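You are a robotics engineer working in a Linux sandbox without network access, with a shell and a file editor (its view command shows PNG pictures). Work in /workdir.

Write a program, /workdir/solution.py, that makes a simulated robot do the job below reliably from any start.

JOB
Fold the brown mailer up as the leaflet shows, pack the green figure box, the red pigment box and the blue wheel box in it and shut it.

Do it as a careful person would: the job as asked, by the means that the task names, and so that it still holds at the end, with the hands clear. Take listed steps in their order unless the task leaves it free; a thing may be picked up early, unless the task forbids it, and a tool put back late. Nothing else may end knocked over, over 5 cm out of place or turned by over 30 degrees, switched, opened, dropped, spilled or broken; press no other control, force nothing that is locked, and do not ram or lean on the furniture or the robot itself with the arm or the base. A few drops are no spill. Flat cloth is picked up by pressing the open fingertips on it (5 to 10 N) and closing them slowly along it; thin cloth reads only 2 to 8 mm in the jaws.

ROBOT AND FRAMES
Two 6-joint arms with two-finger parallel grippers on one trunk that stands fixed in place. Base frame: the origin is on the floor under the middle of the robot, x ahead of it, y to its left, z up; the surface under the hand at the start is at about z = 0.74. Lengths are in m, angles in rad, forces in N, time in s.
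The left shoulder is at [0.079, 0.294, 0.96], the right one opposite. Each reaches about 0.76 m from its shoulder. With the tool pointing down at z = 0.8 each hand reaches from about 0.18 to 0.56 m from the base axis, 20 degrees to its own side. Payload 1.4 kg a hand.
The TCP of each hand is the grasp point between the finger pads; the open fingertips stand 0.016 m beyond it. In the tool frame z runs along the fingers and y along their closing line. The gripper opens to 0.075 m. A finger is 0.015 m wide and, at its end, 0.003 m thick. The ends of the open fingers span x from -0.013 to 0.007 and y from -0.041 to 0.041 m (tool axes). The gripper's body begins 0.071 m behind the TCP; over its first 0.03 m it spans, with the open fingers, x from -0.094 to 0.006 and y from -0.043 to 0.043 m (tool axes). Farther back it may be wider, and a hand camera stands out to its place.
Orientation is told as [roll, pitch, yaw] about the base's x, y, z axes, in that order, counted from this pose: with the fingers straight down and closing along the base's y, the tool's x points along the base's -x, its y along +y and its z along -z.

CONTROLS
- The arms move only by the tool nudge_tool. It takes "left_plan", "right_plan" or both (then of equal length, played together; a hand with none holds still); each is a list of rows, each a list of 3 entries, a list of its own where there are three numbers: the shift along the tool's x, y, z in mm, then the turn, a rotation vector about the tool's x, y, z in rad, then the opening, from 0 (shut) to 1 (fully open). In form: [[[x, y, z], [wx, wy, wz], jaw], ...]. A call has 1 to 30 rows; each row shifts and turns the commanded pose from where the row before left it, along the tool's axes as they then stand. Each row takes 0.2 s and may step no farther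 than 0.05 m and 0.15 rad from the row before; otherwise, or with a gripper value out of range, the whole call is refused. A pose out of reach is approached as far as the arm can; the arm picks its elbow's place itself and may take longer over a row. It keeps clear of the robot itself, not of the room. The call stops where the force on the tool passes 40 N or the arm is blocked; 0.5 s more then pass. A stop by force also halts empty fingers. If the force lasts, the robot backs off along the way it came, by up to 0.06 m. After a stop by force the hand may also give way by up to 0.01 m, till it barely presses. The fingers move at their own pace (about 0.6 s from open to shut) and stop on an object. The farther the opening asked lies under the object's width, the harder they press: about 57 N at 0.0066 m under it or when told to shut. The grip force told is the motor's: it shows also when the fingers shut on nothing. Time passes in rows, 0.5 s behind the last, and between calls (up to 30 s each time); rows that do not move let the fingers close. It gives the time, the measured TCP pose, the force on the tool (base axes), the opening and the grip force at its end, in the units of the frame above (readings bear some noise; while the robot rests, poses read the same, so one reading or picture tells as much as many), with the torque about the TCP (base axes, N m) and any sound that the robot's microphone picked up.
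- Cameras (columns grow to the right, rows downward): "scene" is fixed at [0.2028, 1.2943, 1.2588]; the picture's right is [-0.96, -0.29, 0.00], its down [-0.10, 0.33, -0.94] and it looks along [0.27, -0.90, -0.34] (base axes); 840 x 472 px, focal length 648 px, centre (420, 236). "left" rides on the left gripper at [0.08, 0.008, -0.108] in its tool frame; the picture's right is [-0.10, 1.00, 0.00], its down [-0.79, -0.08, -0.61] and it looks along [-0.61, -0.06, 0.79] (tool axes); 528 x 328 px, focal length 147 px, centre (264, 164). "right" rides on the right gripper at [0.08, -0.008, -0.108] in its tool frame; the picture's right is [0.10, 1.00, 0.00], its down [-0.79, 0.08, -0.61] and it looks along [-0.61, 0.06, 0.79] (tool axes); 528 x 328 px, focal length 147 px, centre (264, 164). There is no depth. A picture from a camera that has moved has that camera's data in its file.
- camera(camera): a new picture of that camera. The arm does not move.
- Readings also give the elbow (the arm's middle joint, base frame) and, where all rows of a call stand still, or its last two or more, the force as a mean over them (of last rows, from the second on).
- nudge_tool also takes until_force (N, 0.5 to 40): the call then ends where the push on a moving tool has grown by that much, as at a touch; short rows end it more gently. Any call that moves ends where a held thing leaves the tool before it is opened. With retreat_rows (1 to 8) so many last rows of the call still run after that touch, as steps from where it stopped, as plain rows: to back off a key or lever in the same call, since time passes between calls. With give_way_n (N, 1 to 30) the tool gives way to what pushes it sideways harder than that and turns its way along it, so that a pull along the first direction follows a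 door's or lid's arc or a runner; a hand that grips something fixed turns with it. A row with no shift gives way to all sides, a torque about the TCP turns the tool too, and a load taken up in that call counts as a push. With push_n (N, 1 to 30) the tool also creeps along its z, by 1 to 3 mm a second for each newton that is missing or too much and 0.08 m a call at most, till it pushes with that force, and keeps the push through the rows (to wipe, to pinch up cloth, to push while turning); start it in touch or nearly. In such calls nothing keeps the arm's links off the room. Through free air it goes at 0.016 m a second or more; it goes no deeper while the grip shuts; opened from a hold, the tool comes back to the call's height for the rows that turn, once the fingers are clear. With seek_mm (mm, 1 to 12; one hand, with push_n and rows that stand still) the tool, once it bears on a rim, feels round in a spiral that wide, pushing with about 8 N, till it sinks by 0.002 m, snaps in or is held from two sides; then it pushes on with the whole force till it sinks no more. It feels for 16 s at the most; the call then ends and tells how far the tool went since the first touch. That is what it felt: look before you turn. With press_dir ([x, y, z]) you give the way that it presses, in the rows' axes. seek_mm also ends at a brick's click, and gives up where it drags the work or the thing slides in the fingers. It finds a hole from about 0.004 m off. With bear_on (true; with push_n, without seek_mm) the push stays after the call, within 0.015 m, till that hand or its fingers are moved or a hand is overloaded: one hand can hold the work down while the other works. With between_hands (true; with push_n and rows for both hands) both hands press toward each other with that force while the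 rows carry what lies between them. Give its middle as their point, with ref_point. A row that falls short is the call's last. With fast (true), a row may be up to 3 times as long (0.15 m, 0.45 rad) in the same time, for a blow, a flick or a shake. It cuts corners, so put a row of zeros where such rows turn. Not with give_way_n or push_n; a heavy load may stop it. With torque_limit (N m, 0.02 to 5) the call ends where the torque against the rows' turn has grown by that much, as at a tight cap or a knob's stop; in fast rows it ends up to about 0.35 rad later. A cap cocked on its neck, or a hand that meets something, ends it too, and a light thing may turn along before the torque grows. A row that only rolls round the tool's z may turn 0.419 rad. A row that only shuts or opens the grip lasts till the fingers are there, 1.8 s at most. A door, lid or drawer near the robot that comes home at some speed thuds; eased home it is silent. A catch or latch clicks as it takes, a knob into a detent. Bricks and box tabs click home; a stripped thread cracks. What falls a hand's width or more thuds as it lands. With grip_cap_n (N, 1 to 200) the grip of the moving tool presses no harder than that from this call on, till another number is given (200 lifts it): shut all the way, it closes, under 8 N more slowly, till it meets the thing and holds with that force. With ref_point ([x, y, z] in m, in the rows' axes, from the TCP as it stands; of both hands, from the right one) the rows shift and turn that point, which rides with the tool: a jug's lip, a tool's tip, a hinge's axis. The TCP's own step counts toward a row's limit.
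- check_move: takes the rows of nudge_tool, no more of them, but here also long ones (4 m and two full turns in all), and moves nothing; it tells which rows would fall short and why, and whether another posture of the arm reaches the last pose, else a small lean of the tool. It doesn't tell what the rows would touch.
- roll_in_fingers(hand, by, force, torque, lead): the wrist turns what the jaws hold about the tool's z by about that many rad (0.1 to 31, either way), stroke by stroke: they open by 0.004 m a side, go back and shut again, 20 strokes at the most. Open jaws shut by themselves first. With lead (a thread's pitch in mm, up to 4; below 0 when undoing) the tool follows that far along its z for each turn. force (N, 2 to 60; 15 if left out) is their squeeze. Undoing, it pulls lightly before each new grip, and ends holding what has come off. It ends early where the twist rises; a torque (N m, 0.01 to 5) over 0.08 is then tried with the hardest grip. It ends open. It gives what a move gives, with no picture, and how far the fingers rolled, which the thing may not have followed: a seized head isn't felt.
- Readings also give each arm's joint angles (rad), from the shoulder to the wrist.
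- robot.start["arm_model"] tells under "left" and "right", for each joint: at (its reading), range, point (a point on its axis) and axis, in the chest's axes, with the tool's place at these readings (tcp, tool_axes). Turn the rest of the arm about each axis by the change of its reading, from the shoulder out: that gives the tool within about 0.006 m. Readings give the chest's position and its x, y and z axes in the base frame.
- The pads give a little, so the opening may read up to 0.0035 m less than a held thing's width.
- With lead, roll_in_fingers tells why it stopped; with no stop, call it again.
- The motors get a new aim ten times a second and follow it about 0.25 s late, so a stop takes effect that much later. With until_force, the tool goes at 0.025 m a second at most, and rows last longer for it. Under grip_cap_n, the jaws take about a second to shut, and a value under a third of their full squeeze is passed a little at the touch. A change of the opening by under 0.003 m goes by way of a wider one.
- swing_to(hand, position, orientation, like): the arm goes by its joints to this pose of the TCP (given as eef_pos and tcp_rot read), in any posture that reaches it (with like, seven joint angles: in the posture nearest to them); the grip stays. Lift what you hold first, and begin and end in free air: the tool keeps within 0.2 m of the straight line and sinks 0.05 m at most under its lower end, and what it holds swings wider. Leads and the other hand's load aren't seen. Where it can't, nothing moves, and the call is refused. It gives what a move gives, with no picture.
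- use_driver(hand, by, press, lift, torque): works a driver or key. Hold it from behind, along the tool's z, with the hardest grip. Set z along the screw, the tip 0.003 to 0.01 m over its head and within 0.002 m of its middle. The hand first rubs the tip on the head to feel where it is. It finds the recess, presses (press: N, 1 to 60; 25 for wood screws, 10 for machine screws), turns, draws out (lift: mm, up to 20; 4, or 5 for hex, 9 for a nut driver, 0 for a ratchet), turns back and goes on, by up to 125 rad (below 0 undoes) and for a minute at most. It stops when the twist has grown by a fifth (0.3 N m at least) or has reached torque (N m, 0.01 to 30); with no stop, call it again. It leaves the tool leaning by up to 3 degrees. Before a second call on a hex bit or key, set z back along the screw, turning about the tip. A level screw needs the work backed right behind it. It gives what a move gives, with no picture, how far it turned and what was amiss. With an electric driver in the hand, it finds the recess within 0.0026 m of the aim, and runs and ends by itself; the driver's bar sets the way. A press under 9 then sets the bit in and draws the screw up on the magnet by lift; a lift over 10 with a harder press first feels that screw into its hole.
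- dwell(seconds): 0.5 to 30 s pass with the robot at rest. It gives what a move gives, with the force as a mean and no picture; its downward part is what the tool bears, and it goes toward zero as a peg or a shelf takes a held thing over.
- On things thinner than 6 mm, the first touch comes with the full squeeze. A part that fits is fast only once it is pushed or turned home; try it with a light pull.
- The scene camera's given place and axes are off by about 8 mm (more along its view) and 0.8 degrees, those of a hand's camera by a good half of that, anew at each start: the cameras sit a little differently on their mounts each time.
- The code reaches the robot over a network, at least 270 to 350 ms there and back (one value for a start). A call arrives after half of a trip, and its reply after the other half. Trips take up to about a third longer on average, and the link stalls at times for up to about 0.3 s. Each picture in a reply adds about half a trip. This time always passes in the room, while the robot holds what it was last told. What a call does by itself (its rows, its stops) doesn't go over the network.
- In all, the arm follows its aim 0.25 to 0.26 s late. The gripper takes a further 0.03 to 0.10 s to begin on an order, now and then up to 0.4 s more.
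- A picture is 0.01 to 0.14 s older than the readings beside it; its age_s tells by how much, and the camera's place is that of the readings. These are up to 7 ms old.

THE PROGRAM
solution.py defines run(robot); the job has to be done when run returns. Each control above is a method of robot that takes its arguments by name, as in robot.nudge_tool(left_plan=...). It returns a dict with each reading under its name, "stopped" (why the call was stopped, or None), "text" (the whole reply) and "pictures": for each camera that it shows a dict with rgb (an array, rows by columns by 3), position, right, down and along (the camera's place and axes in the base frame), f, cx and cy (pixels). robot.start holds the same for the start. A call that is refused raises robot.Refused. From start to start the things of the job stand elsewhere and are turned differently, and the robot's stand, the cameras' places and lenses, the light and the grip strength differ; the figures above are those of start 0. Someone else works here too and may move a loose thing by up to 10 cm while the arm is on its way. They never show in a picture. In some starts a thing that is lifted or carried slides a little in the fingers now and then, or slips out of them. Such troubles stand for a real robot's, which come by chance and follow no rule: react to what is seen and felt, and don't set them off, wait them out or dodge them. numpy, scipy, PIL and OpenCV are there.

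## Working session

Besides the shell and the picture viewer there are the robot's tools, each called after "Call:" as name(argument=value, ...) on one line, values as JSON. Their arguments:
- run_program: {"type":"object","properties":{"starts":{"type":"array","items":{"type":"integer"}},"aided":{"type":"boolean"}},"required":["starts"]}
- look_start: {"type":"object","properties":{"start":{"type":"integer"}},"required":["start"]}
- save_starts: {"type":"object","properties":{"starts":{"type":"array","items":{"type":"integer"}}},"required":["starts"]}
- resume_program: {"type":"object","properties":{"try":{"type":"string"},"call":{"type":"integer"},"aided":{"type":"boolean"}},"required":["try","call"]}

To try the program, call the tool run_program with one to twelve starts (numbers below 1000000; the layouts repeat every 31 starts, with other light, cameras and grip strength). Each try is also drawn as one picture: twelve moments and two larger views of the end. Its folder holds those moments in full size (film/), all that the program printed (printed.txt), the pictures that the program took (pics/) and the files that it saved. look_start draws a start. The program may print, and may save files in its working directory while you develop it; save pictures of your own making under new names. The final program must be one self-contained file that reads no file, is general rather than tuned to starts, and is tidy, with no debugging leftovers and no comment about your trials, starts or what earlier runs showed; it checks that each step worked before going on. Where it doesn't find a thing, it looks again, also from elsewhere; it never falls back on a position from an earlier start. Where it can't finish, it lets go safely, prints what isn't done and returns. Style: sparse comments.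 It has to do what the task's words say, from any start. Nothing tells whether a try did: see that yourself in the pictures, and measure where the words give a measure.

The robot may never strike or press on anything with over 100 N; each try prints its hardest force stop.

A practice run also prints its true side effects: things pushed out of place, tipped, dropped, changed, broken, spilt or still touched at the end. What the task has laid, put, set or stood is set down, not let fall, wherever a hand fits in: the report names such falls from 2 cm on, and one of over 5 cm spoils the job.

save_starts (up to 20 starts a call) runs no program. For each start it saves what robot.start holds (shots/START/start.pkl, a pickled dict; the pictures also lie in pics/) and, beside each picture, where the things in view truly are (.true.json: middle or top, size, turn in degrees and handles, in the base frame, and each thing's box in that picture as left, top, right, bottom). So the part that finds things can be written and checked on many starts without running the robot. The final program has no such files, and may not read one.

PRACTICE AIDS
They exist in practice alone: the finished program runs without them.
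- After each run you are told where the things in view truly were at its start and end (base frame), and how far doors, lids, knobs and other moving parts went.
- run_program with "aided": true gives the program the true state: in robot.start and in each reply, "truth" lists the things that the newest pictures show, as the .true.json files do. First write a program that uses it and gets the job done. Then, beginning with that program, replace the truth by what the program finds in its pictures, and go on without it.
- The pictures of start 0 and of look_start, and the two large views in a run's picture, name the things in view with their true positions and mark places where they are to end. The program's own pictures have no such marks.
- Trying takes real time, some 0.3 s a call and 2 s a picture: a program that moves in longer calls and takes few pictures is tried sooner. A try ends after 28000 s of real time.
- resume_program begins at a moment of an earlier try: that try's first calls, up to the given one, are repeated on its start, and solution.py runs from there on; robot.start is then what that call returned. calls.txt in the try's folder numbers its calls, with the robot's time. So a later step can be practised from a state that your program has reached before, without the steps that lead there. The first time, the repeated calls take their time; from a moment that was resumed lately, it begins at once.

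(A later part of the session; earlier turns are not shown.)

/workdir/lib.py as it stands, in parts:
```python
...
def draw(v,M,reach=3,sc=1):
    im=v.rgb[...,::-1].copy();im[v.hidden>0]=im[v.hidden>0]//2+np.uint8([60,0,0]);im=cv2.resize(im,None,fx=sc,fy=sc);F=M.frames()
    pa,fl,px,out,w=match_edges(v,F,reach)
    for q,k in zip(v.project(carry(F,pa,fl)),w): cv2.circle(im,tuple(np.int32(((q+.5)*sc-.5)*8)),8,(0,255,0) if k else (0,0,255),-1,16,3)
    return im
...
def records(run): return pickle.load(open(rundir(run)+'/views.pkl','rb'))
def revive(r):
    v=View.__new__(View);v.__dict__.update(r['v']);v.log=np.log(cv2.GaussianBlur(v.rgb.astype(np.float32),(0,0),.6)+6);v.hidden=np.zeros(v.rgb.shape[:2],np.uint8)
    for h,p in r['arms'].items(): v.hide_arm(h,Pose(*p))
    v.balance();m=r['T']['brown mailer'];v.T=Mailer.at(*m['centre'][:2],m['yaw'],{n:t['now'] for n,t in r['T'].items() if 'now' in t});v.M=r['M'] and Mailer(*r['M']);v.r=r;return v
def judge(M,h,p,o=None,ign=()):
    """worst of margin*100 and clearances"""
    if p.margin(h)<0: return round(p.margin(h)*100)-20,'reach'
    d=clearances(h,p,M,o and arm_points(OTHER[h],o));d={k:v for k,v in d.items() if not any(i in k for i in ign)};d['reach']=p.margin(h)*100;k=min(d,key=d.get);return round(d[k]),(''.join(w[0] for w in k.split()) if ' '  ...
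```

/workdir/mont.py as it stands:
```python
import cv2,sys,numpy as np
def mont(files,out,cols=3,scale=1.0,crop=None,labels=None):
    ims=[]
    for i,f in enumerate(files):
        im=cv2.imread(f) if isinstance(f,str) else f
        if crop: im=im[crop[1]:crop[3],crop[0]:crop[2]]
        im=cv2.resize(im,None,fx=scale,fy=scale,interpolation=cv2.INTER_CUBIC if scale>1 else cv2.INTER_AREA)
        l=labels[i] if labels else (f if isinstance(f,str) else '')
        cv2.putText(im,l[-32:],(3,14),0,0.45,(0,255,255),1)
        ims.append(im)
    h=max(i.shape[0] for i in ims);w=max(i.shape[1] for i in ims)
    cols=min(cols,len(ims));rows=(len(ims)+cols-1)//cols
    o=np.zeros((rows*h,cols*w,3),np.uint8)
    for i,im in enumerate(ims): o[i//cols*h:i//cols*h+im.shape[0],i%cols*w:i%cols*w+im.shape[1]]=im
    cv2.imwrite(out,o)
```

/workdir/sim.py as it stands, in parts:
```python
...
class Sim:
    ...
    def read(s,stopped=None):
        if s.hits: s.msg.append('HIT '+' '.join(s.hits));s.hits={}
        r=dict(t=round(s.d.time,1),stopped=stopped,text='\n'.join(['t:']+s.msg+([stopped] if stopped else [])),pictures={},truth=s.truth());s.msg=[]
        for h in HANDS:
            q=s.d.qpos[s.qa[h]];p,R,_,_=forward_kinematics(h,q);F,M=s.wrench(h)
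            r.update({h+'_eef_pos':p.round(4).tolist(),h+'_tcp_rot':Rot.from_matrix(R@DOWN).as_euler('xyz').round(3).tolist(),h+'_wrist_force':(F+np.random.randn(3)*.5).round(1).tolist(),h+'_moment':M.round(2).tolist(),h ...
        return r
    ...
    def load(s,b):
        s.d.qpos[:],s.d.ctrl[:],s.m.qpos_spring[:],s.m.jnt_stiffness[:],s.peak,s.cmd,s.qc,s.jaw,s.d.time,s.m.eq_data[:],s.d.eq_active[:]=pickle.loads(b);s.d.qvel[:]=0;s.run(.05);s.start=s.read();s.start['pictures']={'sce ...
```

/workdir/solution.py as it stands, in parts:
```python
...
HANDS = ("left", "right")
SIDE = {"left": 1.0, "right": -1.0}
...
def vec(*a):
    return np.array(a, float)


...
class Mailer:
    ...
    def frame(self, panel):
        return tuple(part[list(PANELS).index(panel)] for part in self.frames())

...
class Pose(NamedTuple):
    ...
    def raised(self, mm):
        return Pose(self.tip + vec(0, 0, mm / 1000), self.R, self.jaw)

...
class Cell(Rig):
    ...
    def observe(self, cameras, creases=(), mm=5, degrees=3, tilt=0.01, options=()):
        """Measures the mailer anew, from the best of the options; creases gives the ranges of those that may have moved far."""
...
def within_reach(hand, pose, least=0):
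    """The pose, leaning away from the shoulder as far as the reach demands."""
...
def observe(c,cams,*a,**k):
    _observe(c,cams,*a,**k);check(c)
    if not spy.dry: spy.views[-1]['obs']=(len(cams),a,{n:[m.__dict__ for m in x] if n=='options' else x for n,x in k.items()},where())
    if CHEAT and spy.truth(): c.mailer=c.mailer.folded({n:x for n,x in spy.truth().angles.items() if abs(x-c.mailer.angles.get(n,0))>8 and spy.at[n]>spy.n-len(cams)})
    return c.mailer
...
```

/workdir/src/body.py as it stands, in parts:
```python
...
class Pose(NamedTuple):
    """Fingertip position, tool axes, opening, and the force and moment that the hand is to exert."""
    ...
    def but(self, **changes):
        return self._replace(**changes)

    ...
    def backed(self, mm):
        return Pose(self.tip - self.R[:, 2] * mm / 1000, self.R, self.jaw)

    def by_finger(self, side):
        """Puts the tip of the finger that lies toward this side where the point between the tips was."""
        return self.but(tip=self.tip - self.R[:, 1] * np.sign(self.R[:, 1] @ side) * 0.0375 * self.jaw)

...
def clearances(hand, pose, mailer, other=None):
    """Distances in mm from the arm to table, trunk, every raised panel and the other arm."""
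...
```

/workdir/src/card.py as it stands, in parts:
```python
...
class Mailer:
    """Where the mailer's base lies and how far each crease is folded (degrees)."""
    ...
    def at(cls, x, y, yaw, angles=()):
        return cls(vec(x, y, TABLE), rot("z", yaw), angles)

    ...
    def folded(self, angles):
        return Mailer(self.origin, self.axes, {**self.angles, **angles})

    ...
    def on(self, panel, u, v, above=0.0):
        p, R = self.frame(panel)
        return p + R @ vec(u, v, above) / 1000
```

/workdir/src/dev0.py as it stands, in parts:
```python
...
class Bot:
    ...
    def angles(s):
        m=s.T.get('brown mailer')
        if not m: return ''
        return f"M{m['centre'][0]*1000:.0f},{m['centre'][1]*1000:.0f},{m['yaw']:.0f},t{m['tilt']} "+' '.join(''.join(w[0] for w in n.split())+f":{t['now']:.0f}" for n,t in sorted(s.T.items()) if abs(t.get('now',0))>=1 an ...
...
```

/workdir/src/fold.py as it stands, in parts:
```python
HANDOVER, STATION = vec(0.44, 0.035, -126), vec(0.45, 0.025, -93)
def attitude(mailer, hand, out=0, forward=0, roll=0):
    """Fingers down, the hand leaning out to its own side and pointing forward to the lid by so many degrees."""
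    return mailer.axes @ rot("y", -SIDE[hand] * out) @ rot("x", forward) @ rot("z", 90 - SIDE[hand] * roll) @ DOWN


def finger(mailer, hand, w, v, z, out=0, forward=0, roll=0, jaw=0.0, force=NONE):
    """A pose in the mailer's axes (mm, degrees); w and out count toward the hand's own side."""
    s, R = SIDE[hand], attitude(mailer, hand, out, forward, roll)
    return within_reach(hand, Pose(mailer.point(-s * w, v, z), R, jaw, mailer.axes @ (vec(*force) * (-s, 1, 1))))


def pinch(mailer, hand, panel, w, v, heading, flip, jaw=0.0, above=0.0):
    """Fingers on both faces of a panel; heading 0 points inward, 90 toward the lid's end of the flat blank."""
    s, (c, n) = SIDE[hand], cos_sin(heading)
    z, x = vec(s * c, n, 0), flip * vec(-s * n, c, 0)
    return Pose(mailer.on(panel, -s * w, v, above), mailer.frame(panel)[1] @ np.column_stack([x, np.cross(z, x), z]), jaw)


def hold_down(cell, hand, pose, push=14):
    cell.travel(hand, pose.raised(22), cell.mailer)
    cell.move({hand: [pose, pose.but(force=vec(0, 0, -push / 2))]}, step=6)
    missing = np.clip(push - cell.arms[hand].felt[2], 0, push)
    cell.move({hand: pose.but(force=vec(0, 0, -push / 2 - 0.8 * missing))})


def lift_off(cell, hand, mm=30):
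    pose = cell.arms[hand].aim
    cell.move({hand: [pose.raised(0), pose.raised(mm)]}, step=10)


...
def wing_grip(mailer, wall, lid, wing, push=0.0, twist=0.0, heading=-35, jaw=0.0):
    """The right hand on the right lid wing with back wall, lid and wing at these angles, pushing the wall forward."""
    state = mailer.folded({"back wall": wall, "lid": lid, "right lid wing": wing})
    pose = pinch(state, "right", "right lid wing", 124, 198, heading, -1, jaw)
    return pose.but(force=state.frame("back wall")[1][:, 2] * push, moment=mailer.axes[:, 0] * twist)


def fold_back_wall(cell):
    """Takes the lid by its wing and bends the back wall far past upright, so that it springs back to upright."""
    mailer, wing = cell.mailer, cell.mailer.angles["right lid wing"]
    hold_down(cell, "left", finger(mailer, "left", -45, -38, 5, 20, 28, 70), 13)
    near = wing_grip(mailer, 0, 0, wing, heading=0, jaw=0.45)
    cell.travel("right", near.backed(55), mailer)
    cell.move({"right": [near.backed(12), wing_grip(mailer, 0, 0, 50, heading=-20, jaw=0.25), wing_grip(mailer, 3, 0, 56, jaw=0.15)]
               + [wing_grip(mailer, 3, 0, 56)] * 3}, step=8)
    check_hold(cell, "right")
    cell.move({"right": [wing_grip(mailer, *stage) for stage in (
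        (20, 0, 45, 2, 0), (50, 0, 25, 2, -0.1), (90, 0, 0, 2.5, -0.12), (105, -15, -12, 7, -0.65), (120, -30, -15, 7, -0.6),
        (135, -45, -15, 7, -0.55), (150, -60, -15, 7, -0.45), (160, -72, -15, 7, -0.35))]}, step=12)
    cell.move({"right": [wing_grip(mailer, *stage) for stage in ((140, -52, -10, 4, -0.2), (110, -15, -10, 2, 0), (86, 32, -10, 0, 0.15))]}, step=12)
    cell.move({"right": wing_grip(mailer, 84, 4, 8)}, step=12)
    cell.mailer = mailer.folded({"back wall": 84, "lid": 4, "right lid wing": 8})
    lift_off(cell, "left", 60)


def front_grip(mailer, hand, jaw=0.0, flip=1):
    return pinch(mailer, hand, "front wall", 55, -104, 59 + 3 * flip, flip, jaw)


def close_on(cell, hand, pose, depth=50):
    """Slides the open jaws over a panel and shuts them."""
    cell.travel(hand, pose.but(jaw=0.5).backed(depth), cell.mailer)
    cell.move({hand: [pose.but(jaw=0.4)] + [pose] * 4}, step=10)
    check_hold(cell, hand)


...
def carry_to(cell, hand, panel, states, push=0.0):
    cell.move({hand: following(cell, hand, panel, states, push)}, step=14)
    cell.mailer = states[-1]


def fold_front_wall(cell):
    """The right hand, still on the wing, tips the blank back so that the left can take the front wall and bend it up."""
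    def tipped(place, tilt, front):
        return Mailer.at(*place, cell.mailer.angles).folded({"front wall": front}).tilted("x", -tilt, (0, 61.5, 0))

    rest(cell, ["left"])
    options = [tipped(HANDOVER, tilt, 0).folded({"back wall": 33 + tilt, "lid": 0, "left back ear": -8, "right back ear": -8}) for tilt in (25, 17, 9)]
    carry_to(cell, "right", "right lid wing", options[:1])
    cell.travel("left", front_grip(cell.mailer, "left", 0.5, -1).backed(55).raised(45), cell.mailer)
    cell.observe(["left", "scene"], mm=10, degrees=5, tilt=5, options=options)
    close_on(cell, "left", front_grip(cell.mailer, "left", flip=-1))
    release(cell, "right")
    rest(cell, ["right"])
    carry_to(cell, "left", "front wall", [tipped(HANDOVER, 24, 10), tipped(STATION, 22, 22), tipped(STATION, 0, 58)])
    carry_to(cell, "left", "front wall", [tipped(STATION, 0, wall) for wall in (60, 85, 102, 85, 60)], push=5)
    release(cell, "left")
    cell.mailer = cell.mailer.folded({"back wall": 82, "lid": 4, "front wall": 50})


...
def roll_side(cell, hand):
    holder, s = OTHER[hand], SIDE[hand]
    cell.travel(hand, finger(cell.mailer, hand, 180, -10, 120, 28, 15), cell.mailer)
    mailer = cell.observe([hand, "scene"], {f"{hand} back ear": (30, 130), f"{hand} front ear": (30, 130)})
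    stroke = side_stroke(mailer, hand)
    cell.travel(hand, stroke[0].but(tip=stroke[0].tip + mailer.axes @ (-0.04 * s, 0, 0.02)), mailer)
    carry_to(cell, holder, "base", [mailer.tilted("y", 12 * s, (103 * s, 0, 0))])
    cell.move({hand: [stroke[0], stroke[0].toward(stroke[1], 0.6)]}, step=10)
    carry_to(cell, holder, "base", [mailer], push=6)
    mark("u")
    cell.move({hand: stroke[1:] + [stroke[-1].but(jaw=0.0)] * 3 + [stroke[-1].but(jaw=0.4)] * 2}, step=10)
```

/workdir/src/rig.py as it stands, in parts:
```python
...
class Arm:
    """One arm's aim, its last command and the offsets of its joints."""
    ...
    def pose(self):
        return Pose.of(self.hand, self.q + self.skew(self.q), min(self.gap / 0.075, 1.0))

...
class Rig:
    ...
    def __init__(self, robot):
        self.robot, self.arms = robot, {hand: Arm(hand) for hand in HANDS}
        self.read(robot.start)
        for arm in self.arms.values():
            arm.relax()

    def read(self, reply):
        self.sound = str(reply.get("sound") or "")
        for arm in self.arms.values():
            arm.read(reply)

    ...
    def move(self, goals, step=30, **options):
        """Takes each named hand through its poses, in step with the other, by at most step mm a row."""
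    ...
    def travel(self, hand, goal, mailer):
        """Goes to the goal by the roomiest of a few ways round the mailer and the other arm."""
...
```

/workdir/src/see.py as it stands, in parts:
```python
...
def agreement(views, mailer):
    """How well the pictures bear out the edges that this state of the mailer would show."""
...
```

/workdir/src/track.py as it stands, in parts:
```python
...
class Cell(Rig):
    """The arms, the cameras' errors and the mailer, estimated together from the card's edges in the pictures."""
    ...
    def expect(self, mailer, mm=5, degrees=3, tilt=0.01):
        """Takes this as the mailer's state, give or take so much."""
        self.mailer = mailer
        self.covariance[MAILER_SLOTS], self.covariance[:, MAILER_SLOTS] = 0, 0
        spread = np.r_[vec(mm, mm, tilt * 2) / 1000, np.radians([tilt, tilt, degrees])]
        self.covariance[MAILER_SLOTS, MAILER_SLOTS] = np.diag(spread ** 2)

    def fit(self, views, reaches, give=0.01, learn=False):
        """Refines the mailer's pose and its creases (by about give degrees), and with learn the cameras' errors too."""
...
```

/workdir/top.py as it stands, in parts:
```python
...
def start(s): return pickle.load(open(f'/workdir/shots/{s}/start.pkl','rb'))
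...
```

```bash
cd /workdir && cat > /tmp/a.py <<'E'
exec(open('/workdir/lib.py').read())
import itertools as it
M=Mailer.at(*STATION,{"back wall":68,"lid":-32,"front wall":90,"right lid wing":10})
res=[]
for w,v,out,f,roll in it.product((60,90,125,150),(20,35),(15,28,40),(0,12,25),(0,40,80)):
    ho=finger(M,"left",w,v,5,out,f,roll);r=[]
    for a,ff in((90,42),(120,35),(152,25)):
        S=M.folded({"front wall":a});p=Pose(S.on("front wall",0,-121,-5),attitude(S,"right",22,ff,0));r.append(judge(S,"left",ho,p,("table",)))
    res.append((min(r),w,v,out,f,roll))
for W in(60,90,125,150): print(sorted([x for x in res if x[1]==W],reverse=True)[:3])
M=M.folded({"left front ear":90,"right front ear":90});o=front_grip(M,"right")
for hd in(-40,-48):
 for B,E in((85,30),(88,45),(90,60)):
  g=pinch(M.folded({"back wall":B,"left back ear":E}),"left","left back ear",142,100,hd,-1,1.0);r=[]
  for bw,e in((58,-12),(66,-10),(78,-25)):
    S=M.folded({"back wall":bw,"left back ear":e});p=g.but(tip=S.on("left back ear",-145,88,-16)).by_finger(M.axes[:,1])
    r.append((judge(S,"left",p,o,("left back ear",)),round(clearances("left",p,S)["left back ear"]),judge(S,"left",p.but(tip=p.tip-M.axes[:,0]*.03),o)))
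  print(hd,B,E,r)
E
python /tmp/a.py
```

```text
[((9, 'lid'), 60, 35, 28, 12, 40), ((8, 'fw'), 60, 35, 15, 25, 0), ((6, 'lbe'), 60, 35, 40, 0, 80)]
[((11, 'lid'), 90, 35, 15, 12, 40), ((10, 'lbe'), 90, 35, 28, 0, 80), ((10, 'fw'), 90, 35, 15, 25, 0)]
[((19, 'lbe'), 125, 35, 28, 0, 80), ((17, 'lfe'), 125, 35, 40, 25, 0), ((17, 'lfe'), 125, 35, 28, 25, 0)]
[((25, 'lbe'), 150, 35, 40, 12, 80), ((25, 'lbe'), 150, 35, 40, 0, 80), ((25, 'lbe'), 150, 35, 28, 12, 80)]
-40 85 30 [((6, 'table'), 1, (6, 'table')), ((12, 'table'), 0, (12, 'table')), ((1, 'llw'), 1, (9, 'llw'))]
-40 88 45 [((6, 'table'), 1, (6, 'table')), ((7, 'lfe'), 1, (12, 'table')), ((1, 'llw'), 0, (12, 'llw'))]
-40 90 60 [((6, 'lfe'), 0, (6, 'table')), ((5, 'lfe'), 0, (10, 'lbe')), ((1, 'bw'), 1, (1, 'bw'))]
-48 85 30 [((7, 'table'), 0, (7, 'table')), ((4, 'llw'), 1, (12, 'table')), ((0, 'llw'), 1, (0, 'llw'))]
-48 88 45 [((6, 'lfe'), 0, (7, 'table')), ((6, 'lfe'), 1, (12, 'table')), ((1, 'llw'), 0, (2, 'llw'))]
-48 90 60 [((6, 'bw'), 0, (7, 'lbe')), ((9, 'bw'), 0, (10, 'lbe')), ((0, 'llw'), 0, (1, 'bw'))]
```

```bash
cd /workdir && cat > /tmp/p.py <<'E'
import re
def sub(f,a,b):
    s=open(f).read();assert s.count(a)==1,(s.count(a),a);open(f,'w').write(s.replace(a,b))
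def fn(f,name,text):
    """replace (or append) a top-level function"""
    s=open(f).read();m=re.search(rf'^def {name}\(.*?(?=^\S|\Z)',s[0:],re.S|re.M) if f'def {name}(' in s else None
    if m:
        i=m.start();j=re.search(r'\n\n\n(?=\S)|\Z',s[i:]).start()+i;s=s[:i]+text.strip('\n')+(s[j:] or '\n') if text else s[:i]+s[j+3:]
    else: s=s.rstrip('\n')+'\n\n\n'+text.strip('\n')+'\n'
    open(f,'w').write(s)
def put(f,text):
    for t in re.split(r'\n\n\n(?=def )',text.strip('\n')): fn(f,re.match(r'def (\w+)',t)[1],t)
E
cp /tmp/p.py ed.py; grep -n "ear_stroke" -A14 runs/048_start21/solution.py | head -34; python - <<'E'
import pickle
for n,r,a in pickle.load(open('/workdir/runs/053_start21/calls.pkl','rb')):
    if 'click' in r['text']: print({k:v for k,v in r.items() if k not in('truth',) and not k.startswith(('left','right'))})
E
```

```text
1069:def ear_stroke(mailer, hand, wall):
1070-    """The fingertip's way from behind an ear until the ear nearly lies on its wall; the free back wall gives way to it."""
1071-    ear, back, poses = f"{hand} {wall} ear", wall == "back", []
1072-    for angle in np.linspace(mailer.angles[ear] - 22, 167, 11):
1073-        share = np.clip(angle / 170, 0, 1)
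1074-        state = mailer.folded({ear: angle, "back wall": np.interp(angle, (-20, 45, 90, 170), (mailer.angles["back wall"], 85, 78, 58))})
1075-        R = attitude(mailer, hand, *((50 - 28 * share, 25 + 8 * share) if back else (20, 8)))
1076-        tip = state.on(ear, -SIDE[hand] * 145, 85 if back else -101, -5)
1077-        poses.append(within_reach(hand, Pose(tip, R, force=state.frame(ear)[1][:, 2] * 2 * share)))
1078-    return [poses[0].but(tip=poses[0].tip + mailer.axes @ (0, 0.028 * back, 0))] + poses[1:]
1079-
1080-
1081-def fold_ears(cell, hand):
1082-    for wall in ("front", "back"):
1083-        ear = f"{hand} {wall} ear"
--
1086:        stroke = ear_stroke(cell.mailer, hand, wall)
1087-        cell.travel(hand, stroke[0].backed(50), cell.mailer)
1088-        cell.move({hand: stroke + [stroke[-1].raised(0), stroke[-2].backed(55)]}, step=10)
1089-        cell.mailer = cell.mailer.folded({ear: 90})
1090-
1091-
1092-def side_stroke(mailer, hand):
1093-    """The open hand's way: the inner finger lifts the side wall and rolls it in, the outer one backs it."""
1094-    s, poses = SIDE[hand], []
1095-    for outer, bend, reach, out, forward, gap in (
1096-            (5, 0, 55, 55, 0, 30), (30, 0, 55, 55, 0, 45), (60, 0, 55, 55, 5, 70), (88, 0, 52, 50, 10, 75),
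1097-            (90, 30, 50, 45, 15, 75), (90, 60, 48, 35, 20, 75), (90, 90, 45, 24, 25, 72), (90, 120, 45, 12, 28, 52),
1098-            (90, 145, 45, 4, 28, 35), (90, 165, 45, 0, 28, 20), (90, 180, 45, 0, 28, 9)):
1099-        state = mailer.folded({f"{hand} outer wall": outer, f"{hand} wall top": bend / 2, f"{hand} inner wall": bend / 2})
1100-        R = attitude(mailer, hand, out, forward)
{'stopped': None, 'text': "t: 550.5\nleft_eef_pos: [0.393, 0.0874, 0.7975]\nleft_tcp_rot: [-0.016, -0.51, -1.615]\nleft_wrist_force: [-0.6, 2.4, 4.7]\nleft_moment: [-0.45, -0.14, 0.08]\nleft_finger_gap: 0.0021\nleft_finger_force: 56.0\nleft_joint angles: [0.466, 0.553, 0.0, 1.887, 0.492, 1.103, -1.101]\nleft_elbow: [0.202, 0.229, 1.1851]\nright_eef_pos: [0.4418, -0.0766, 0.8335]\nright_tcp_rot: [-0.035, -0.524, -0.007]\nright_wrist_force: [-1.4, 0.1, 2.5]\nright_moment: [-0.02, 0.01, -0.01]\nright_finger_gap: 0.0\nright_finger_force: 42.2\nright_joint angles: [0.599, 0.536, 0.0, 1.77, 0.41, 1.888, 0.545]\nright_elbow: [0.188, -0.2129, 1.1872]\nright joints allow a turn about the tool's z of: [1.396, -2.618]\nchest position: [-0.0003, 0.0, 0.9602]\nchest axes: [[1.0, 0.0, 0.0001], [0.0, 1.0, 0.0], [-0.0001, 0.0, 1.0]]\nheard: click, click", 't': 550.5, 'chest position': [-0.0003, 0.0, 0.9602], 'chest axes': [[1.0, 0.0, 0.0001], [0.0, 1.0, 0.0], [-0.0001, 0.0, 1.0]], 'heard': 'click, click'}
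```

```bash
cd /workdir && tail -8 runs/053_start21/solution.py | cut -c1-200; python - <<'E'
from ed import *
sub('src/rig.py','''        self.sound = str(reply.get("sound") or "")''','''        self.clicks += str(reply.get("heard")).count("click")''')
sub('src/rig.py','''self.robot, self.arms = robot, {hand: Arm(hand) for hand in HANDS}''','''self.robot, self.arms, self.clicks = robot, {hand: Arm(hand) for hand in HANDS}, 0''')
f='src/fold.py'
sub(f,'''((140, -52, -10, 4, -0.2), (110, -15, -10, 2, 0), (86, 32, -10, 0, 0.15))]}, step=12)
    cell.move({"right": wing_grip(mailer, 84, 4, 8)}, step=12)
    cell.mailer = mailer.folded({"back wall": 84, "lid": 4, "right lid wing": 8})''','''((140, -62, -10, 5, -0.3), (110, -50, 0, 3, -0.2), (86, -40, 12))]}, step=12)
    cell.mailer = mailer.folded({"back wall": 86, "lid": -40, "right lid wing": 12})''')
sub(f,'''"back wall": 33 + tilt, "lid": 0,''','''"back wall": 36 + tilt, "lid": -32,''')
sub(f,'(60, 85, 102, 85, 60)','(60, 85, 115, 85, 62)')
sub(f,'{"back wall": 82, "lid": 4, "front wall": 50}','{"back wall": 68, "lid": -32, "front wall": 56}')
put(f,'''
def crease_front_wall(cell):
    """Pushes the front wall far past upright, so that it stands by itself."""
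    cell.travel("right", finger(cell.mailer, "right", 60, -130, 110, 22, 35), cell.mailer)
    mailer = cell.observe(["right", "scene"], {"front wall": (35, 95), "back wall": (45, 95)}, mm=10, degrees=5)
    hold_down(cell, "left", finger(mailer, "left", 130, 35, 5, 34, 25), 13)
    stroke = []
    for angle in np.linspace(mailer.angles["front wall"] - 14, 154, 10):
        state, push = mailer.folded({"front wall": angle}), np.interp(angle, (55, 115, 130, 154), (0, 3.5, 5, 18))
        stroke.append(Pose(state.on("front wall", 0, -122, -4), attitude(mailer, "right", 22, np.interp(angle, (80, 154), (47, 25))),
                           force=(state.frame("front wall")[1][:, 2] - (0, 0, 0.2)) * push))
    cell.travel("right", stroke[0].raised(45), mailer)
    cell.move({"right": stroke}, step=8)
    cell.move({"right": [pose.raised(0) for pose in stroke[:0:-1]] + [stroke[1].raised(45)]}, step=7)
    lift_off(cell, "left", 60)
    cell.mailer = mailer.folded({"front wall": 83})


def ear_stroke(mailer, hand, wall):
    """The fingertip's way from behind an ear until the ear nearly lies on its wall; the free back wall gives way to it."""
    ear, back, poses = f"{hand} {wall} ear", wall == "back", []
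    for angle in np.linspace(mailer.angles[ear] - 22, 167, 11):
        share = np.clip(angle / 170, 0, 1)
        state = mailer.folded({ear: angle, "back wall": np.interp(angle, (-20, 45, 90, 170), (mailer.angles["back wall"], 85, 78, 58))})
        R = attitude(mailer, hand, *((50 - 28 * share, 25 + 8 * share) if back else (35 - 13 * share, 30 - 10 * share)))
        tip = state.on(ear, -SIDE[hand] * 145, 85 if back else -101, -5)
        poses.append(within_reach(hand, Pose(tip, R, force=state.frame(ear)[1][:, 2] * 2 * share)))
    return [poses[0].but(tip=poses[0].tip + mailer.axes @ (0, 0.028 * back, 0))] + poses[1:]


def hold_back(cell, hand):
    """Takes the folded back ear and draws the back wall upright with it."""
    ear = f"{hand} back ear"
    cell.travel(hand, finger(cell.mailer, hand, 125, -5, 115, 12, 22, jaw=0.5), cell.mailer)
    mailer = cell.observe([hand, "scene"], {"back wall": (45, 95), ear: (40, 120)})
    close_on(cell, hand, pinch(mailer, hand, ear, 142, 95, -52, -1), 60)
    carry_to(cell, hand, ear, [mailer.folded({"back wall": 93, ear: 90})], push=6)


def seat_side(cell, hand):
    """Presses on top of the rolled wall, so that its tabs go into their slots."""
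    on_top = finger(cell.mailer, hand, 100, 0, 76, 0, 30)
    cell.move({hand: [on_top.raised(22).but(jaw=0.4), on_top.raised(20), on_top.raised(20), on_top, on_top.but(force=vec(0, 0, -13))]}, step=10)
    lift_off(cell, hand)
''')
sub(f,'carry_to(cell, holder, "base", [mailer], push=6)','carry_to(cell, holder, "base", [mailer], push=12)')
E
./x 'fold_back_wall(c);fold_front_wall(c);mark("f");crease_front_wall(c);mark("c");hold_front(c,"left");fold_ears(c,"right");release(c,"left");hold_front(c,"right");fold_ears(c,"left");mark("e");hold_back(c,"left");release(c,"right");mark("h");roll_side(c,"right");mark("r");seat_side(c,"right")' -r 039:w -s roll_side
```

```text
RESUME=(235, b'gASV+EYAAAAAAAB9lCiMBGNlbGyUfZQojAVzb3VuZJSMAJSMBmVycm9yc5SMFm51bXB5Ll9jb3JlLm11bHRpYXJyYXmUjAxfcmVjb25zdHJ1Y3SUk5SMBW51bXB5lIwHbmRhcnJheZSTlEsAhZRDAWKUh5RSlChLAUsehZRoCYwFZHR5cGWUk5SMA
SPLIT=[]
def main(c):
    M=c.mailer;h="right"
    def A(): spy.camera(camera="right");say({short(n):round(a,1) for n,a in spy.truth().angles.items() if abs(a)>60})
    release(c,h,60);p=finger(M,h,100,0,76,0,30);c.move({h:[p.raised(15)]*3+[p]},step=6)
    for f in (5,10,16): c.move({h:p.but(force=vec(0,0,-f))});A()
    c.move({h:[p,p.raised(20)]});A();release(c,"left");A();spy.dwell(seconds=10);A()
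resume 039_start21 172
```

Call:
resume_program(try="039_start21", call=172, aided=true)

```text
start 21: the program ran to its end; ended at 440 s after 15 calls; force stops 0; side effects: mailer right dust is still touched; picture: runs/054_start21/film.png
truly, at the start (base frame, m): brown mailer middle [0.433, 0.253, 0.741], turned -86.0 degrees; green figure box middle [0.36, -0.09, 0.748], turned -18.0 degrees; brown mailer inside top [0.437, 0.253, 0.743], turned -86.0 degrees; red pigment box middle [0.724, -0.081, 0.748], turned 67.0 degrees; blue wheel box middle [0.598, -0.004, 0.748], turned -85.0 degrees; brown mailer front wall middle [0.335, 0.246, 0.741], turned to 0.0 degrees (shut 90.0, open 0.0); brown mailer left front ear middle [0.327, 0.373, 0.741], turned to -0.0 degrees (shut 90.0, open 0.0); brown mailer right front ear middle [0.346, 0.118, 0.741], turned to -0.0 degrees (shut 90.0, open 0.0); brown mailer left outer wall middle [0.423, 0.392, 0.741], turned to 0.0 degrees (shut 90.0, open 0.0); brown mailer right outer wall middle [0.443, 0.113, 0.741], turned to 0.0 degrees (shut 90.0, open 0.0); brown mailer left wall top middle [0.42, 0.432, 0.741], turned to 0.0 degrees (shut 90.0, open 0.0); brown mailer back wall middle [0.531, 0.26, 0.741], turned to -0.0 degrees (shut 90.0, open 0.0); brown mailer right wall top middle [0.446, 0.073, 0.741], turned to 0.0 degrees (shut 90.0, open 0.0); brown mailer right inner wall middle [0.449, 0.034, 0.741], turned to 0.0 degrees (shut 90.0, open 0.0); brown mailer left inner wall middle [0.417, 0.471, 0.741], turned to 0.0 degrees (shut 90.0, open 0.0); brown mailer left back ear middle [0.52, 0.387, 0.741], turned to 0.0 degrees (shut 90.0, open 0.0)
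truly, at the end (base frame, m): brown mailer middle [0.446, 0.035, 0.773], turned -126.0 degrees; green figure box middle [0.351, -0.327, 0.748], turned 0.0 degrees; brown mailer inside top [0.45, 0.032, 0.773], turned -126.0 degrees; red pigment box middle [0.57, -0.326, 0.748], turned 0.0 degrees; blue wheel box middle [0.459, -0.326, 0.748], turned -2.0 degrees; brown mailer right lid wing middle [0.519, -0.164, 0.797], turned to 12.0 degrees (shut 90.0, open 0.0); brown mailer left front ear middle [0.451, 0.188, 0.818], turned to 1.4 degrees (shut 90.0, open 0.0); brown mailer front wall middle [0.375, 0.085, 0.817], turned to 1.0 degrees (shut 90.0, open 0.0); brown mailer right back ear middle [0.442, -0.119, 0.762], turned to -7.9 degrees (shut 90.0, open 0.0); brown mailer left outer wall middle [0.528, 0.148, 0.774], turned to -0.1 degrees (shut 90.0, open 0.0); brown mailer lid middle [0.588, -0.067, 0.792], turned to -30.6 degrees (shut 90.0, open 0.0); brown mailer tuck flap middle [0.663, -0.121, 0.798], turned to 0.1 degrees (shut 90.0, open 0.0); brown mailer back wall middle [0.515, -0.015, 0.767], turned to 61.2 degrees (shut 90.0, open 0.0); brown mailer right outer wall middle [0.365, -0.079, 0.773], turned to -0.0 degrees (shut 90.0, open 0.0); brown mailer left inner wall middle [0.574, 0.213, 0.774], turned to -0.0 degrees (shut 90.0, open 0.0); brown mailer right front ear middle [0.302, -0.019, 0.817], turned to 0.1 degrees (shut 90.0, open 0.0)
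truly, parts that move: brown mailer front wall turns from 90 (shut) to 0 (open) degrees: 0 at the start, 0 to 1.3 on the way, 1 at the end; brown mailer left front ear turns from 90 (shut) to 0 (open) degrees: -0 at the start, -0 to 1.4 on the way, 1.4 at the end; brown mailer right front ear turns from 90 (shut) to 0 (open) degrees: -0 at the start, -0 to 0.1 on the way, 0.1 at the end; brown mailer left outer wall turns from 90 (shut) to 0 (open) degrees: 0 at the start, -0.1 to 0.3 on the way, -0.1 at the end; brown mailer right outer wall turns from 90 (shut) to 0 (open) degrees: 0 at the start, 0 to 0.1 on the way, -0 at the end; brown mailer left wall top turns from 90 (shut) to 0 (open) degrees: 0 at the start, 0 to 0.2 on the way, 0.1 at the end; brown mailer back wall turns from 90 (shut) to 0 (open) degrees: -0 at the start, -0 to 149.8 on the way, 61.2 at the end; brown mailer right wall top turns from 90 (shut) to 0 (open) degrees: 0 at the start, 0 to 0 on the way, -0 at the end
```

```bash
cd /workdir && ./lg 80
```

```text
# runs/054_start21
start rlw:34 M:381,29,-124,0
hold_down L45,-39,9 e0,-1,4 F-1,-5,14 
hold_down L45,-39,9 e0,-1,4 F-1,-4,13 
fold_back_wa R110,195,35 e0,-1,1 F0,-1,-0 g2.1 rlw:56
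fold_back_wa R123,10,101 e-0,6,11 F18,4,22 g2.1 bw:150 rbe:-34 l:-61 rlw:-10 M:382,32,-121,0
fold_back_wa R124,104,125 e0,-3,1 F2,0,0 g2.1 bw:90 rbe:-25 l:-44 rlw:12 M:384,30,-122,0
lift_off L42,-39,66 e-3,-1,1 F-1,0,-1 bw:80 l:-33 M:376,37,-123,0
fold_front_w L-214,-164,241 e1,1,1 F0,0,-0 lbe:-25
carry_to R95,223,58 e-1,-2,3 F1,-3,1 g2.1 bw:59 rbe:-8 l:-31 M:444,36,-125,24
 est-true -0.6,6.6,1.4 bw-6 s0.82
close_on L-55,-104,0 e-0,0,-1 F-0,0,0 bw:61 M:446,35,-126,27
TROUBLE the left hand has no hold of the card ['main:1247', 'fold_front_wall:1053']
== end 187 t440.0
```

```bash
cd /workdir && cat src/see.py | sed -n 1,150p; cat >> lib.py <<'E'
def observations(run):
    """(cell, views, args, kwargs, truth) for each observe call of a run; cell.picture replays"""
    R=records(run)
    for i,r in enumerate(R):
        if 'obs' in r:
            n,a,k,_=r['obs'];vs=[revive(x) for x in R[i-n+1:i+1]];c=Cell.__new__(Cell);c.errors,c.covariance,c.mailer=r['errors'],r['cov'].copy(),vs[0].M;c.picture={v.name:v for v in vs}.get
            k={**k,**({'options':[Mailer(**m) for m in k['options']]} if 'options' in k else {})};yield c,vs,a,k,vs[-1].T
def tilt(M): return np.degrees(np.arccos(min(1,M.axes[2,2])))
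def ang(M): return ' '.join(f"{''.join(w[0] for w in n.split())}:{a:.0f}" for n,a in M.angles.items() if abs(a)>3)
E
cat > /tmp/a.py <<'E'
exec(open('/workdir/lib.py').read())
for c,vs,a,k,T in observations('054'):
    for o in k['options']:
        c.expect(o,10,5,5);c.fit(vs,(20,12,8,5),give=3);print(tilt(o),tilt(c.mailer),c.mailer.origin*1000,agreement(vs,c.mailer),c.support,ang(c.mailer))
    M=c.observe([v.name for v in vs],*a,**k);print(tilt(M),M.origin*1000,ang(M),vs[-1].r['T']['brown mailer'])
    mont([draw(vs[0],M,sc=2),draw(vs[1],M,sc=3)[500:1156,900:1956]],'/workdir/v/a.png',2,.7)
E
python /tmp/a.py
```

```text
BALL = np.array([unit((x, y, z)) for x in (-1, 0, 1) for y in (-1, 0, 1) for z in (-1, 0, 1) if x or y or z])


class View:
    """A picture with the camera's pose; R's columns are the picture's right, down and along."""

    def __init__(self, name, picture):
        self.name, self.rgb = name, picture["rgb"]
        self.given = vec(*picture["position"]), np.column_stack([picture[k] for k in ("right", "down", "along")])
        self.p, self.R = self.given
        self.q, self.sensitivity = None, np.eye(6)
        self.f, self.centre = picture["f"], vec(picture["cx"], picture["cy"]) - 0.5
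        self.log = np.log(cv2.GaussianBlur(self.rgb.astype(np.float32), (0, 0), 0.6) + 6)
        self.hidden = np.zeros(self.rgb.shape[:2], np.uint8)

    def mount(self, q, flex):
        p, R, _, _ = forward_kinematics(self.name, q)
        self.q, self.given = q + flex, ((self.p - p) @ R, R.T @ self.R)

    def correct(self, errors, slack=np.zeros(6)):
        """Places the camera for these errors of its joints and its mount."""
        p, R = self.given[0] + errors[-6:-3], turn(errors[-3:]) @ self.given[1]
        if self.q is not None:
            tcp, tool, joints, axes = forward_kinematics(self.name, self.q + errors[:6])
            p, R = tcp + tool @ p, tool @ R
            self.sensitivity = np.hstack([np.hstack([np.cross(axes, p - joints), axes]).T, block_diag(tool, tool)])
        self.p, self.R = p + slack[:3], turn(slack[3:]) @ R

    def gradient(self, points, directions):
        """How each point's pixel moves along its direction as the point moves."""
        local = (points - self.p) @ self.R
        deeper = -(directions * local[:, :2]).sum(1) / local[:, 2]
        return np.column_stack([directions, deeper]) * self.f / local[:, 2:] @ self.R.T

    def project(self, points):
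        local = (points - self.p) @ self.R
        return self.centre + self.f * local[..., :2] / np.maximum(local[..., 2:], 1e-4)

    def sample(self, image, pixels, outside=0.0):
        if not len(pixels):
            return np.zeros(pixels.shape[:-1] + image.shape[2:])
        flat = np.clip(pixels, -9, 4000).astype(np.float32).reshape(len(pixels), -1, 2)
        values = cv2.remap(image, flat, None, cv2.INTER_LINEAR, borderValue=[outside] * 3)
        return values.reshape(pixels.shape[:-1] + image.shape[2:])

    def hide_arm(self, hand, pose):
        own = hand == self.name
        for points, radius in arm_parts(hand, pose)[:-2 if own else None]:
            skin = (points[:, None] + BALL * (radius + (0.003 if own else 0.009))).reshape(-1, 3)
            skin = skin[(skin - self.p) @ self.R[:, 2] > 0.01]
            if len(skin):
                cv2.fillConvexPoly(self.hidden, cv2.convexHull(self.project(skin).astype(np.int32)), 1)

    def balance(self):
        """Takes out the colour cast: the table is the least red of the large bright areas under the hands."""
        grid = np.stack(np.meshgrid(np.arange(0.2, 0.8, 0.01), np.arange(-0.45, 0.55, 0.01), [TABLE]), -1).reshape(-1, 3)
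        pixels = self.project(grid)
        colours = self.sample(cv2.blur(self.log, (5, 5)), pixels)[self.sample(self.hidden, pixels, 1) == 0]
        if len(colours) < 50:
            colours = self.log[::8, ::8].reshape(-1, 3)
        colours = colours[colours[:, 1] > np.percentile(colours[:, 1], 90) - 0.8]
        warmth = colours[:, 0] - colours[:, 2]
        self.log = self.log - np.median(colours[warmth < np.percentile(warmth, 10) + 0.12], axis=0).astype(np.float32)


def cardness(colour):
    """1 for the card's brown, 0 for table, wall, robot and boxes; takes balanced log colours."""
    red, yellow = colour[..., 0] - colour[..., 1], colour[..., 1] - colour[..., 2]
    return np.clip(np.minimum.reduce([(red - 0.08) / 0.07, (0.52 - red) / 0.1, (yellow - 0.08) / 0.08,
                                      (colour[..., 0] + 1.9) / 0.3]), 0, 1)


def outline_samples():
    """Points along every panel's edges: panel number, flat point, outward normal, panel across a crease or -1."""
    rows = []
    for i, (_, _, _, outline) in enumerate(PANELS.values()):
        corners = np.array(outline, float)
        for a, b in zip(corners, np.roll(corners, -1, 0)):
            count = int(np.linalg.norm(b - a) / 7)
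            normal = unit([b[1] - a[1], a[0] - b[0]])
            for k in range(count):
                point = a + (b - a) * (k + 0.5) / count
                notch, tab = point[1] < -130 and abs(point[0]) < 16, abs(point[0]) > 253 and 16 < abs(point[1]) < 48
                if not notch and not tab:
                    across = [j for j in range(len(PANELS)) if beyond(j, point + normal * 0.3) < 0]
                    rows.append((i, *point, *normal, across[0] if across else -1))
    rows = np.array(rows)
    pad = ((0, 0), (0, 1))
    return rows[:, 0].astype(int), np.pad(rows[:, 1:3], pad) / 1000, np.pad(rows[:, 3:5], pad), rows[:, 5].astype(int)


EDGE_PANEL, EDGE_POINT, EDGE_NORMAL, EDGE_ACROSS = outline_samples()


def first_hit(frames, eye, points):
    """For rays from the eye through the points: the share of the way at which each meets card, and which panel."""
    nearest, which = np.full(len(points), np.inf), np.full(len(points), -1)
    for i, (p, R) in enumerate(zip(*frames)):
        start, ray = (eye - p) @ R, (points - eye) @ R
        share = (np.sign(start[2]) * 0.0015 - start[2]) / (ray[:, 2] + 1e-12)
        hit = (share > 0) & (share < nearest) & (beyond(i, (start[:2] + ray[:, :2] * share[:, None]) * 1000) < 0.3)
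        nearest[hit], which[hit] = share[hit], i
    return nearest, which


def carry(frames, panels, flat):
    return frames[0][panels] + np.einsum("nij,nj->ni", frames[1][panels], flat)


def visible_edges(view, frames):
    """Edge samples that the view should show: panel, flat point, pixel, outward normal, whether no card lies behind."""
    normals = frames[1][EDGE_PANEL, :, 2]
    sight = view.p - carry(frames, EDGE_PANEL, EDGE_POINT)
    facing = (sight * normals).sum(1) / np.linalg.norm(sight, axis=1)
    flat = EDGE_POINT + np.outer(np.sign(facing), (0, 0, 0.0015))
    points = carry(frames, EDGE_PANEL, flat)
    pixels = view.project(points)
    along = view.project(carry(frames, EDGE_PANEL, flat + np.cross(EDGE_NORMAL, (0, 0, 0.001)))) - pixels
    inward = view.project(carry(frames, EDGE_PANEL, flat - EDGE_NORMAL * 0.001)) - pixels
    out = along[:, ::-1] * (1, -1) / (np.linalg.norm(along, axis=1)[:, None] + 1e-9)
    out *= -np.sign((out * inward).sum(1))[:, None]
    bent = (EDGE_ACROSS < 0) | ((normals * frames[1][EDGE_ACROSS, :, 2]).sum(1) < 0.8)
    keep = bent & (np.abs(facing) > 0.15) & (first_hit(frames, view.p, points)[0] > 0.985)
    for shift in (-4, 4):
        keep &= view.sample(view.hidden, pixels + out * shift, 1) == 0
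    rays = np.column_stack([(pixels + out * 3 - view.centre)[keep] / view.f, np.ones(keep.sum())]) @ view.R.T
    alone = first_hit(frames, view.p, view.p + rays)[1] < 0
    return EDGE_PANEL[keep], flat[keep], pixels[keep], out[keep], alone


def edge_profiles(view, pixels, out, alone, reach):
    """How much each place within reach pixels across a predicted edge looks like the end of a card face."""
    steps = np.arange(-reach - 3, reach + 3.1, 0.5)
    line = pixels[:, None] + out[:, None] * steps[:, None]
    colour = np.mean([view.sample(view.log, line + (out[:, ::-1] * (k, -k))[:, None]) for k in (-1.5, 0, 1.5)], axis=0)
    card = cardness(colour)
    change = np.exp(colour[:, 8:-4] / 2) - np.exp(colour[:, 4:-8] / 2)
    strength = np.linalg.norm(change, axis=2) + 3 * np.linalg.norm(change - change.mean(2, keepdims=True), axis=2)
    inside, outside = (card[:, :-12] + card[:, 2:-10]) / 2, (card[:, 12:] + card[:, 10:-2]) / 2
    free = view.sample(view.hidden, line, 1) == 0
    score = strength / (strength + 0.15) * inside * (1 - 0.8 * outside * alone[:, None])
    return steps[6:-6], score * free[:, 12:] * free[:, :-12]


def match_edges(view, frames, reach):
    """Pairs model edge samples with edges in the picture: panel, flat point, pixel, normal, weight."""
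    panels, flat, pixels, out, alone = visible_edges(view, frames)
    if reach > 8:
25.000000000000004 24.058295925527442 [447.4  40.2 767.2] 32.18078834414482 0.8842975206611571 bw:61 l:-33 lbe:-8 rbe:-8 rlw:12
17.000000000000007 22.300621546331428 [447.8  39.7 767.8] 32.38523158431054 0.865546218487395 bw:56 l:-30 lbe:-8 rbe:-8 rlw:12
8.999999999999984 15.546571906235846 [444.3  41.6 761.3] 47.086745008663286 0.7016806722689075 bw:50 l:-30 lbe:-8 rbe:-8 rlw:12
17.729027700304943 [444.4  42.6 763.3] bw:53 l:-31 lbe:-7 rbe:-9 rlw:12 {'name': 'brown mailer', 'centre': [0.445, 0.036, 0.771], 'size': [0.206, 0.123, 0.003], 'yaw': -126.0, 'tilt': 24, 'foot_top_z': [0.744, 0.797]}
```

View /workdir/v/a.png

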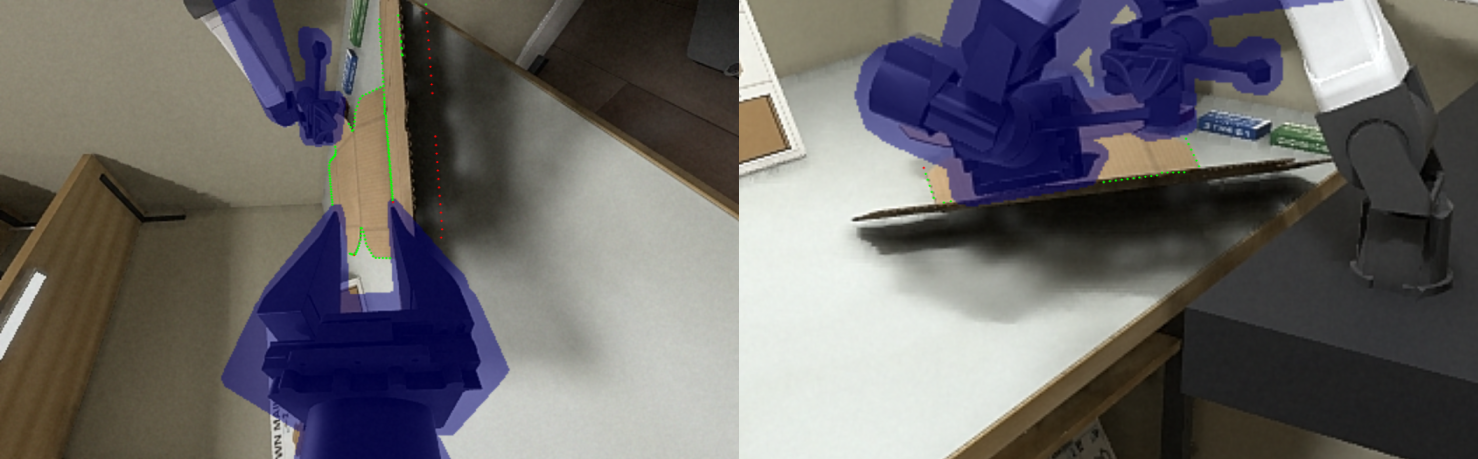

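```bash
cd /workdir && sed -n 150,222p src/see.py; python - <<'E'
from ed import *
f='src/fold.py'
sub(f,'.backed(55).raised(45), cell.mailer)','.backed(30).raised(115), cell.mailer)')
sub(f,'''    cell.travel(hand, pose.but(jaw=0.5).backed(depth), cell.mailer)
    cell.move({hand: [pose.but(jaw=0.4)] + [pose] * 4}, step=10)''','''    cell.travel(hand, pose.but(jaw=0.6).backed(depth), cell.mailer)
    cell.move({hand: [pose.but(jaw=0.5)] + [pose] * 4}, step=10)''')
E
./x 'fold_back_wall(c);fold_front_wall(c);mark("f");crease_front_wall(c);mark("c");hold_front(c,"left");fold_ears(c,"right");release(c,"left");hold_front(c,"right");fold_ears(c,"left");mark("e");hold_back(c,"left");release(c,"right");mark("h");roll_side(c,"right");mark("r");seat_side(c,"right")' -r 039:w -s roll_side
```

```text
    if reach > 8:
        panels, flat, pixels, out, alone = (a[alone] for a in (panels, flat, pixels, out, alone))
    if not len(panels):
        return panels, flat, pixels, out, np.zeros(0)
    steps, score = edge_profiles(view, pixels, out, alone, reach)
    best = np.argmax(score * np.exp(-0.25 * (steps / reach) ** 2), axis=1)
    weight = score[np.arange(len(best)), best]
    return panels, flat, pixels + out * steps[best, None], out, weight * (weight > 0.25) * np.where(alone, 1, 0.5)


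def agreement(views, mailer):
    """How well the pictures bear out the edges that this state of the mailer would show."""
    frames, total = mailer.frames(), 0.0
    for view in views:
        _, _, pixels, out, alone = visible_edges(view, frames)
        if len(pixels):
            total += (edge_profiles(view, pixels, out, alone, 2)[1].max(1) - np.where(alone, 0.4, 0.25)).sum()
    return total


def find_blank(views):
    """The flat blank's rough place, by matching its outline with the card seen on the table."""
    cell, corner, half = 0.006, vec(-0.25, -0.6), 60
    grid = np.stack(np.meshgrid(np.arange(230), np.arange(250)), -1) * cell + corner
    seen = np.zeros(grid.shape[:2], np.float32)
    for view in views:
        pixels = view.project(np.dstack([grid, np.full(seen.shape, TABLE)]))
        seen += (2 * cardness(view.sample(view.log, pixels)) - 1) * (view.sample(view.hidden, pixels, 1) == 0)
    found = []
    for yaw in range(-180, 180, 3):
        shape = np.zeros((2 * half + 1,) * 2, np.float32)
        for *_, outline in PANELS.values():
            cv2.fillConvexPoly(shape, np.int32(np.round(outline @ rot("z", yaw)[:2, :2].T / 1000 / cell + half)), 1)
        pattern = 2.5 * shape - 1.5 * cv2.dilate(shape, np.ones((11, 11)))
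        _, score, _, at = cv2.minMaxLoc(cv2.matchTemplate(np.clip(seen, -1, 1), pattern, cv2.TM_CCORR))
        found.append((score, *(corner + (vec(*at) + half) * cell), yaw))
    return Mailer.at(*max(found)[1:])


BOXES = {"green figure box": (100, 55), "red pigment box": (90, 50), "blue wheel box": (80, 46)}
BOX_HEIGHT = 16


def box_colour(name, colour):
    r, g, b = np.moveaxis(colour, -1, 0)
    tests = {"green": (g - r > 0.14) & (g - b > 0.09), "red": r - g > 0.22 + 1.7 * np.abs(g - b),
             "blue": (b - r > 0.25) & (b - g > 0.15)}
    return tests[name.split()[0]] & (colour.max(-1) > -1.5)


def footprint(place, size, margin=0.0):
    corners = vec((1, 1), (-1, 1), (-1, -1), (1, -1)) * (vec(*size) / 2 + margin) / 1000
    return place[:2] + corners @ rot("z", place[2])[:2, :2].T


def find_box(view, name, floor=TABLE):
    """A box's place (x, y, yaw) if the view shows the whole of it lying at that height, else None."""
    size, cell, corner = vec(*BOXES[name]), 0.0015, vec(0.12, -0.52)
    grid = np.stack(np.meshgrid(np.arange(500), np.arange(600)), -1) * cell + corner
    pixels = view.project(np.dstack([grid, np.full(grid.shape[:2], floor + BOX_HEIGHT / 1000)]))
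    coloured = view.sample(np.float32(box_colour(name, view.log) & (view.hidden == 0)), pixels) > 0.5
    coloured = cv2.morphologyEx(np.uint8(coloured), cv2.MORPH_CLOSE, cv2.getStructuringElement(cv2.MORPH_ELLIPSE, (15, 15)))
    found = []
    for contour in cv2.findContours(coloured, cv2.RETR_EXTERNAL, cv2.CHAIN_APPROX_SIMPLE)[0]:
        if cv2.contourArea(contour) * (cell * 1000) ** 2 > 0.4 * size.prod():
            top = cv2.convexHull(contour)[:, 0] * cell + corner
            bottom = view.p[:2] + (top - view.p[:2]) * (view.p[2] - floor) / (view.p[2] - floor - BOX_HEIGHT / 1000)
            area, both = cv2.intersectConvexConvex(np.float32(top * 1000), np.float32(bottom * 1000))
            if area > 0:
                centre, sides, yaw = cv2.minAreaRect(both)
                misfit = np.abs(sorted(sides, reverse=True) - size + 3).max()
                found.append((misfit, centre[0] / 1000, centre[1] / 1000, yaw - 90 * (sides[0] < sides[1])))
    return vec(*min(found)[1:]) if found and min(found)[0] < 17 else None
resume 039_start21 172
```

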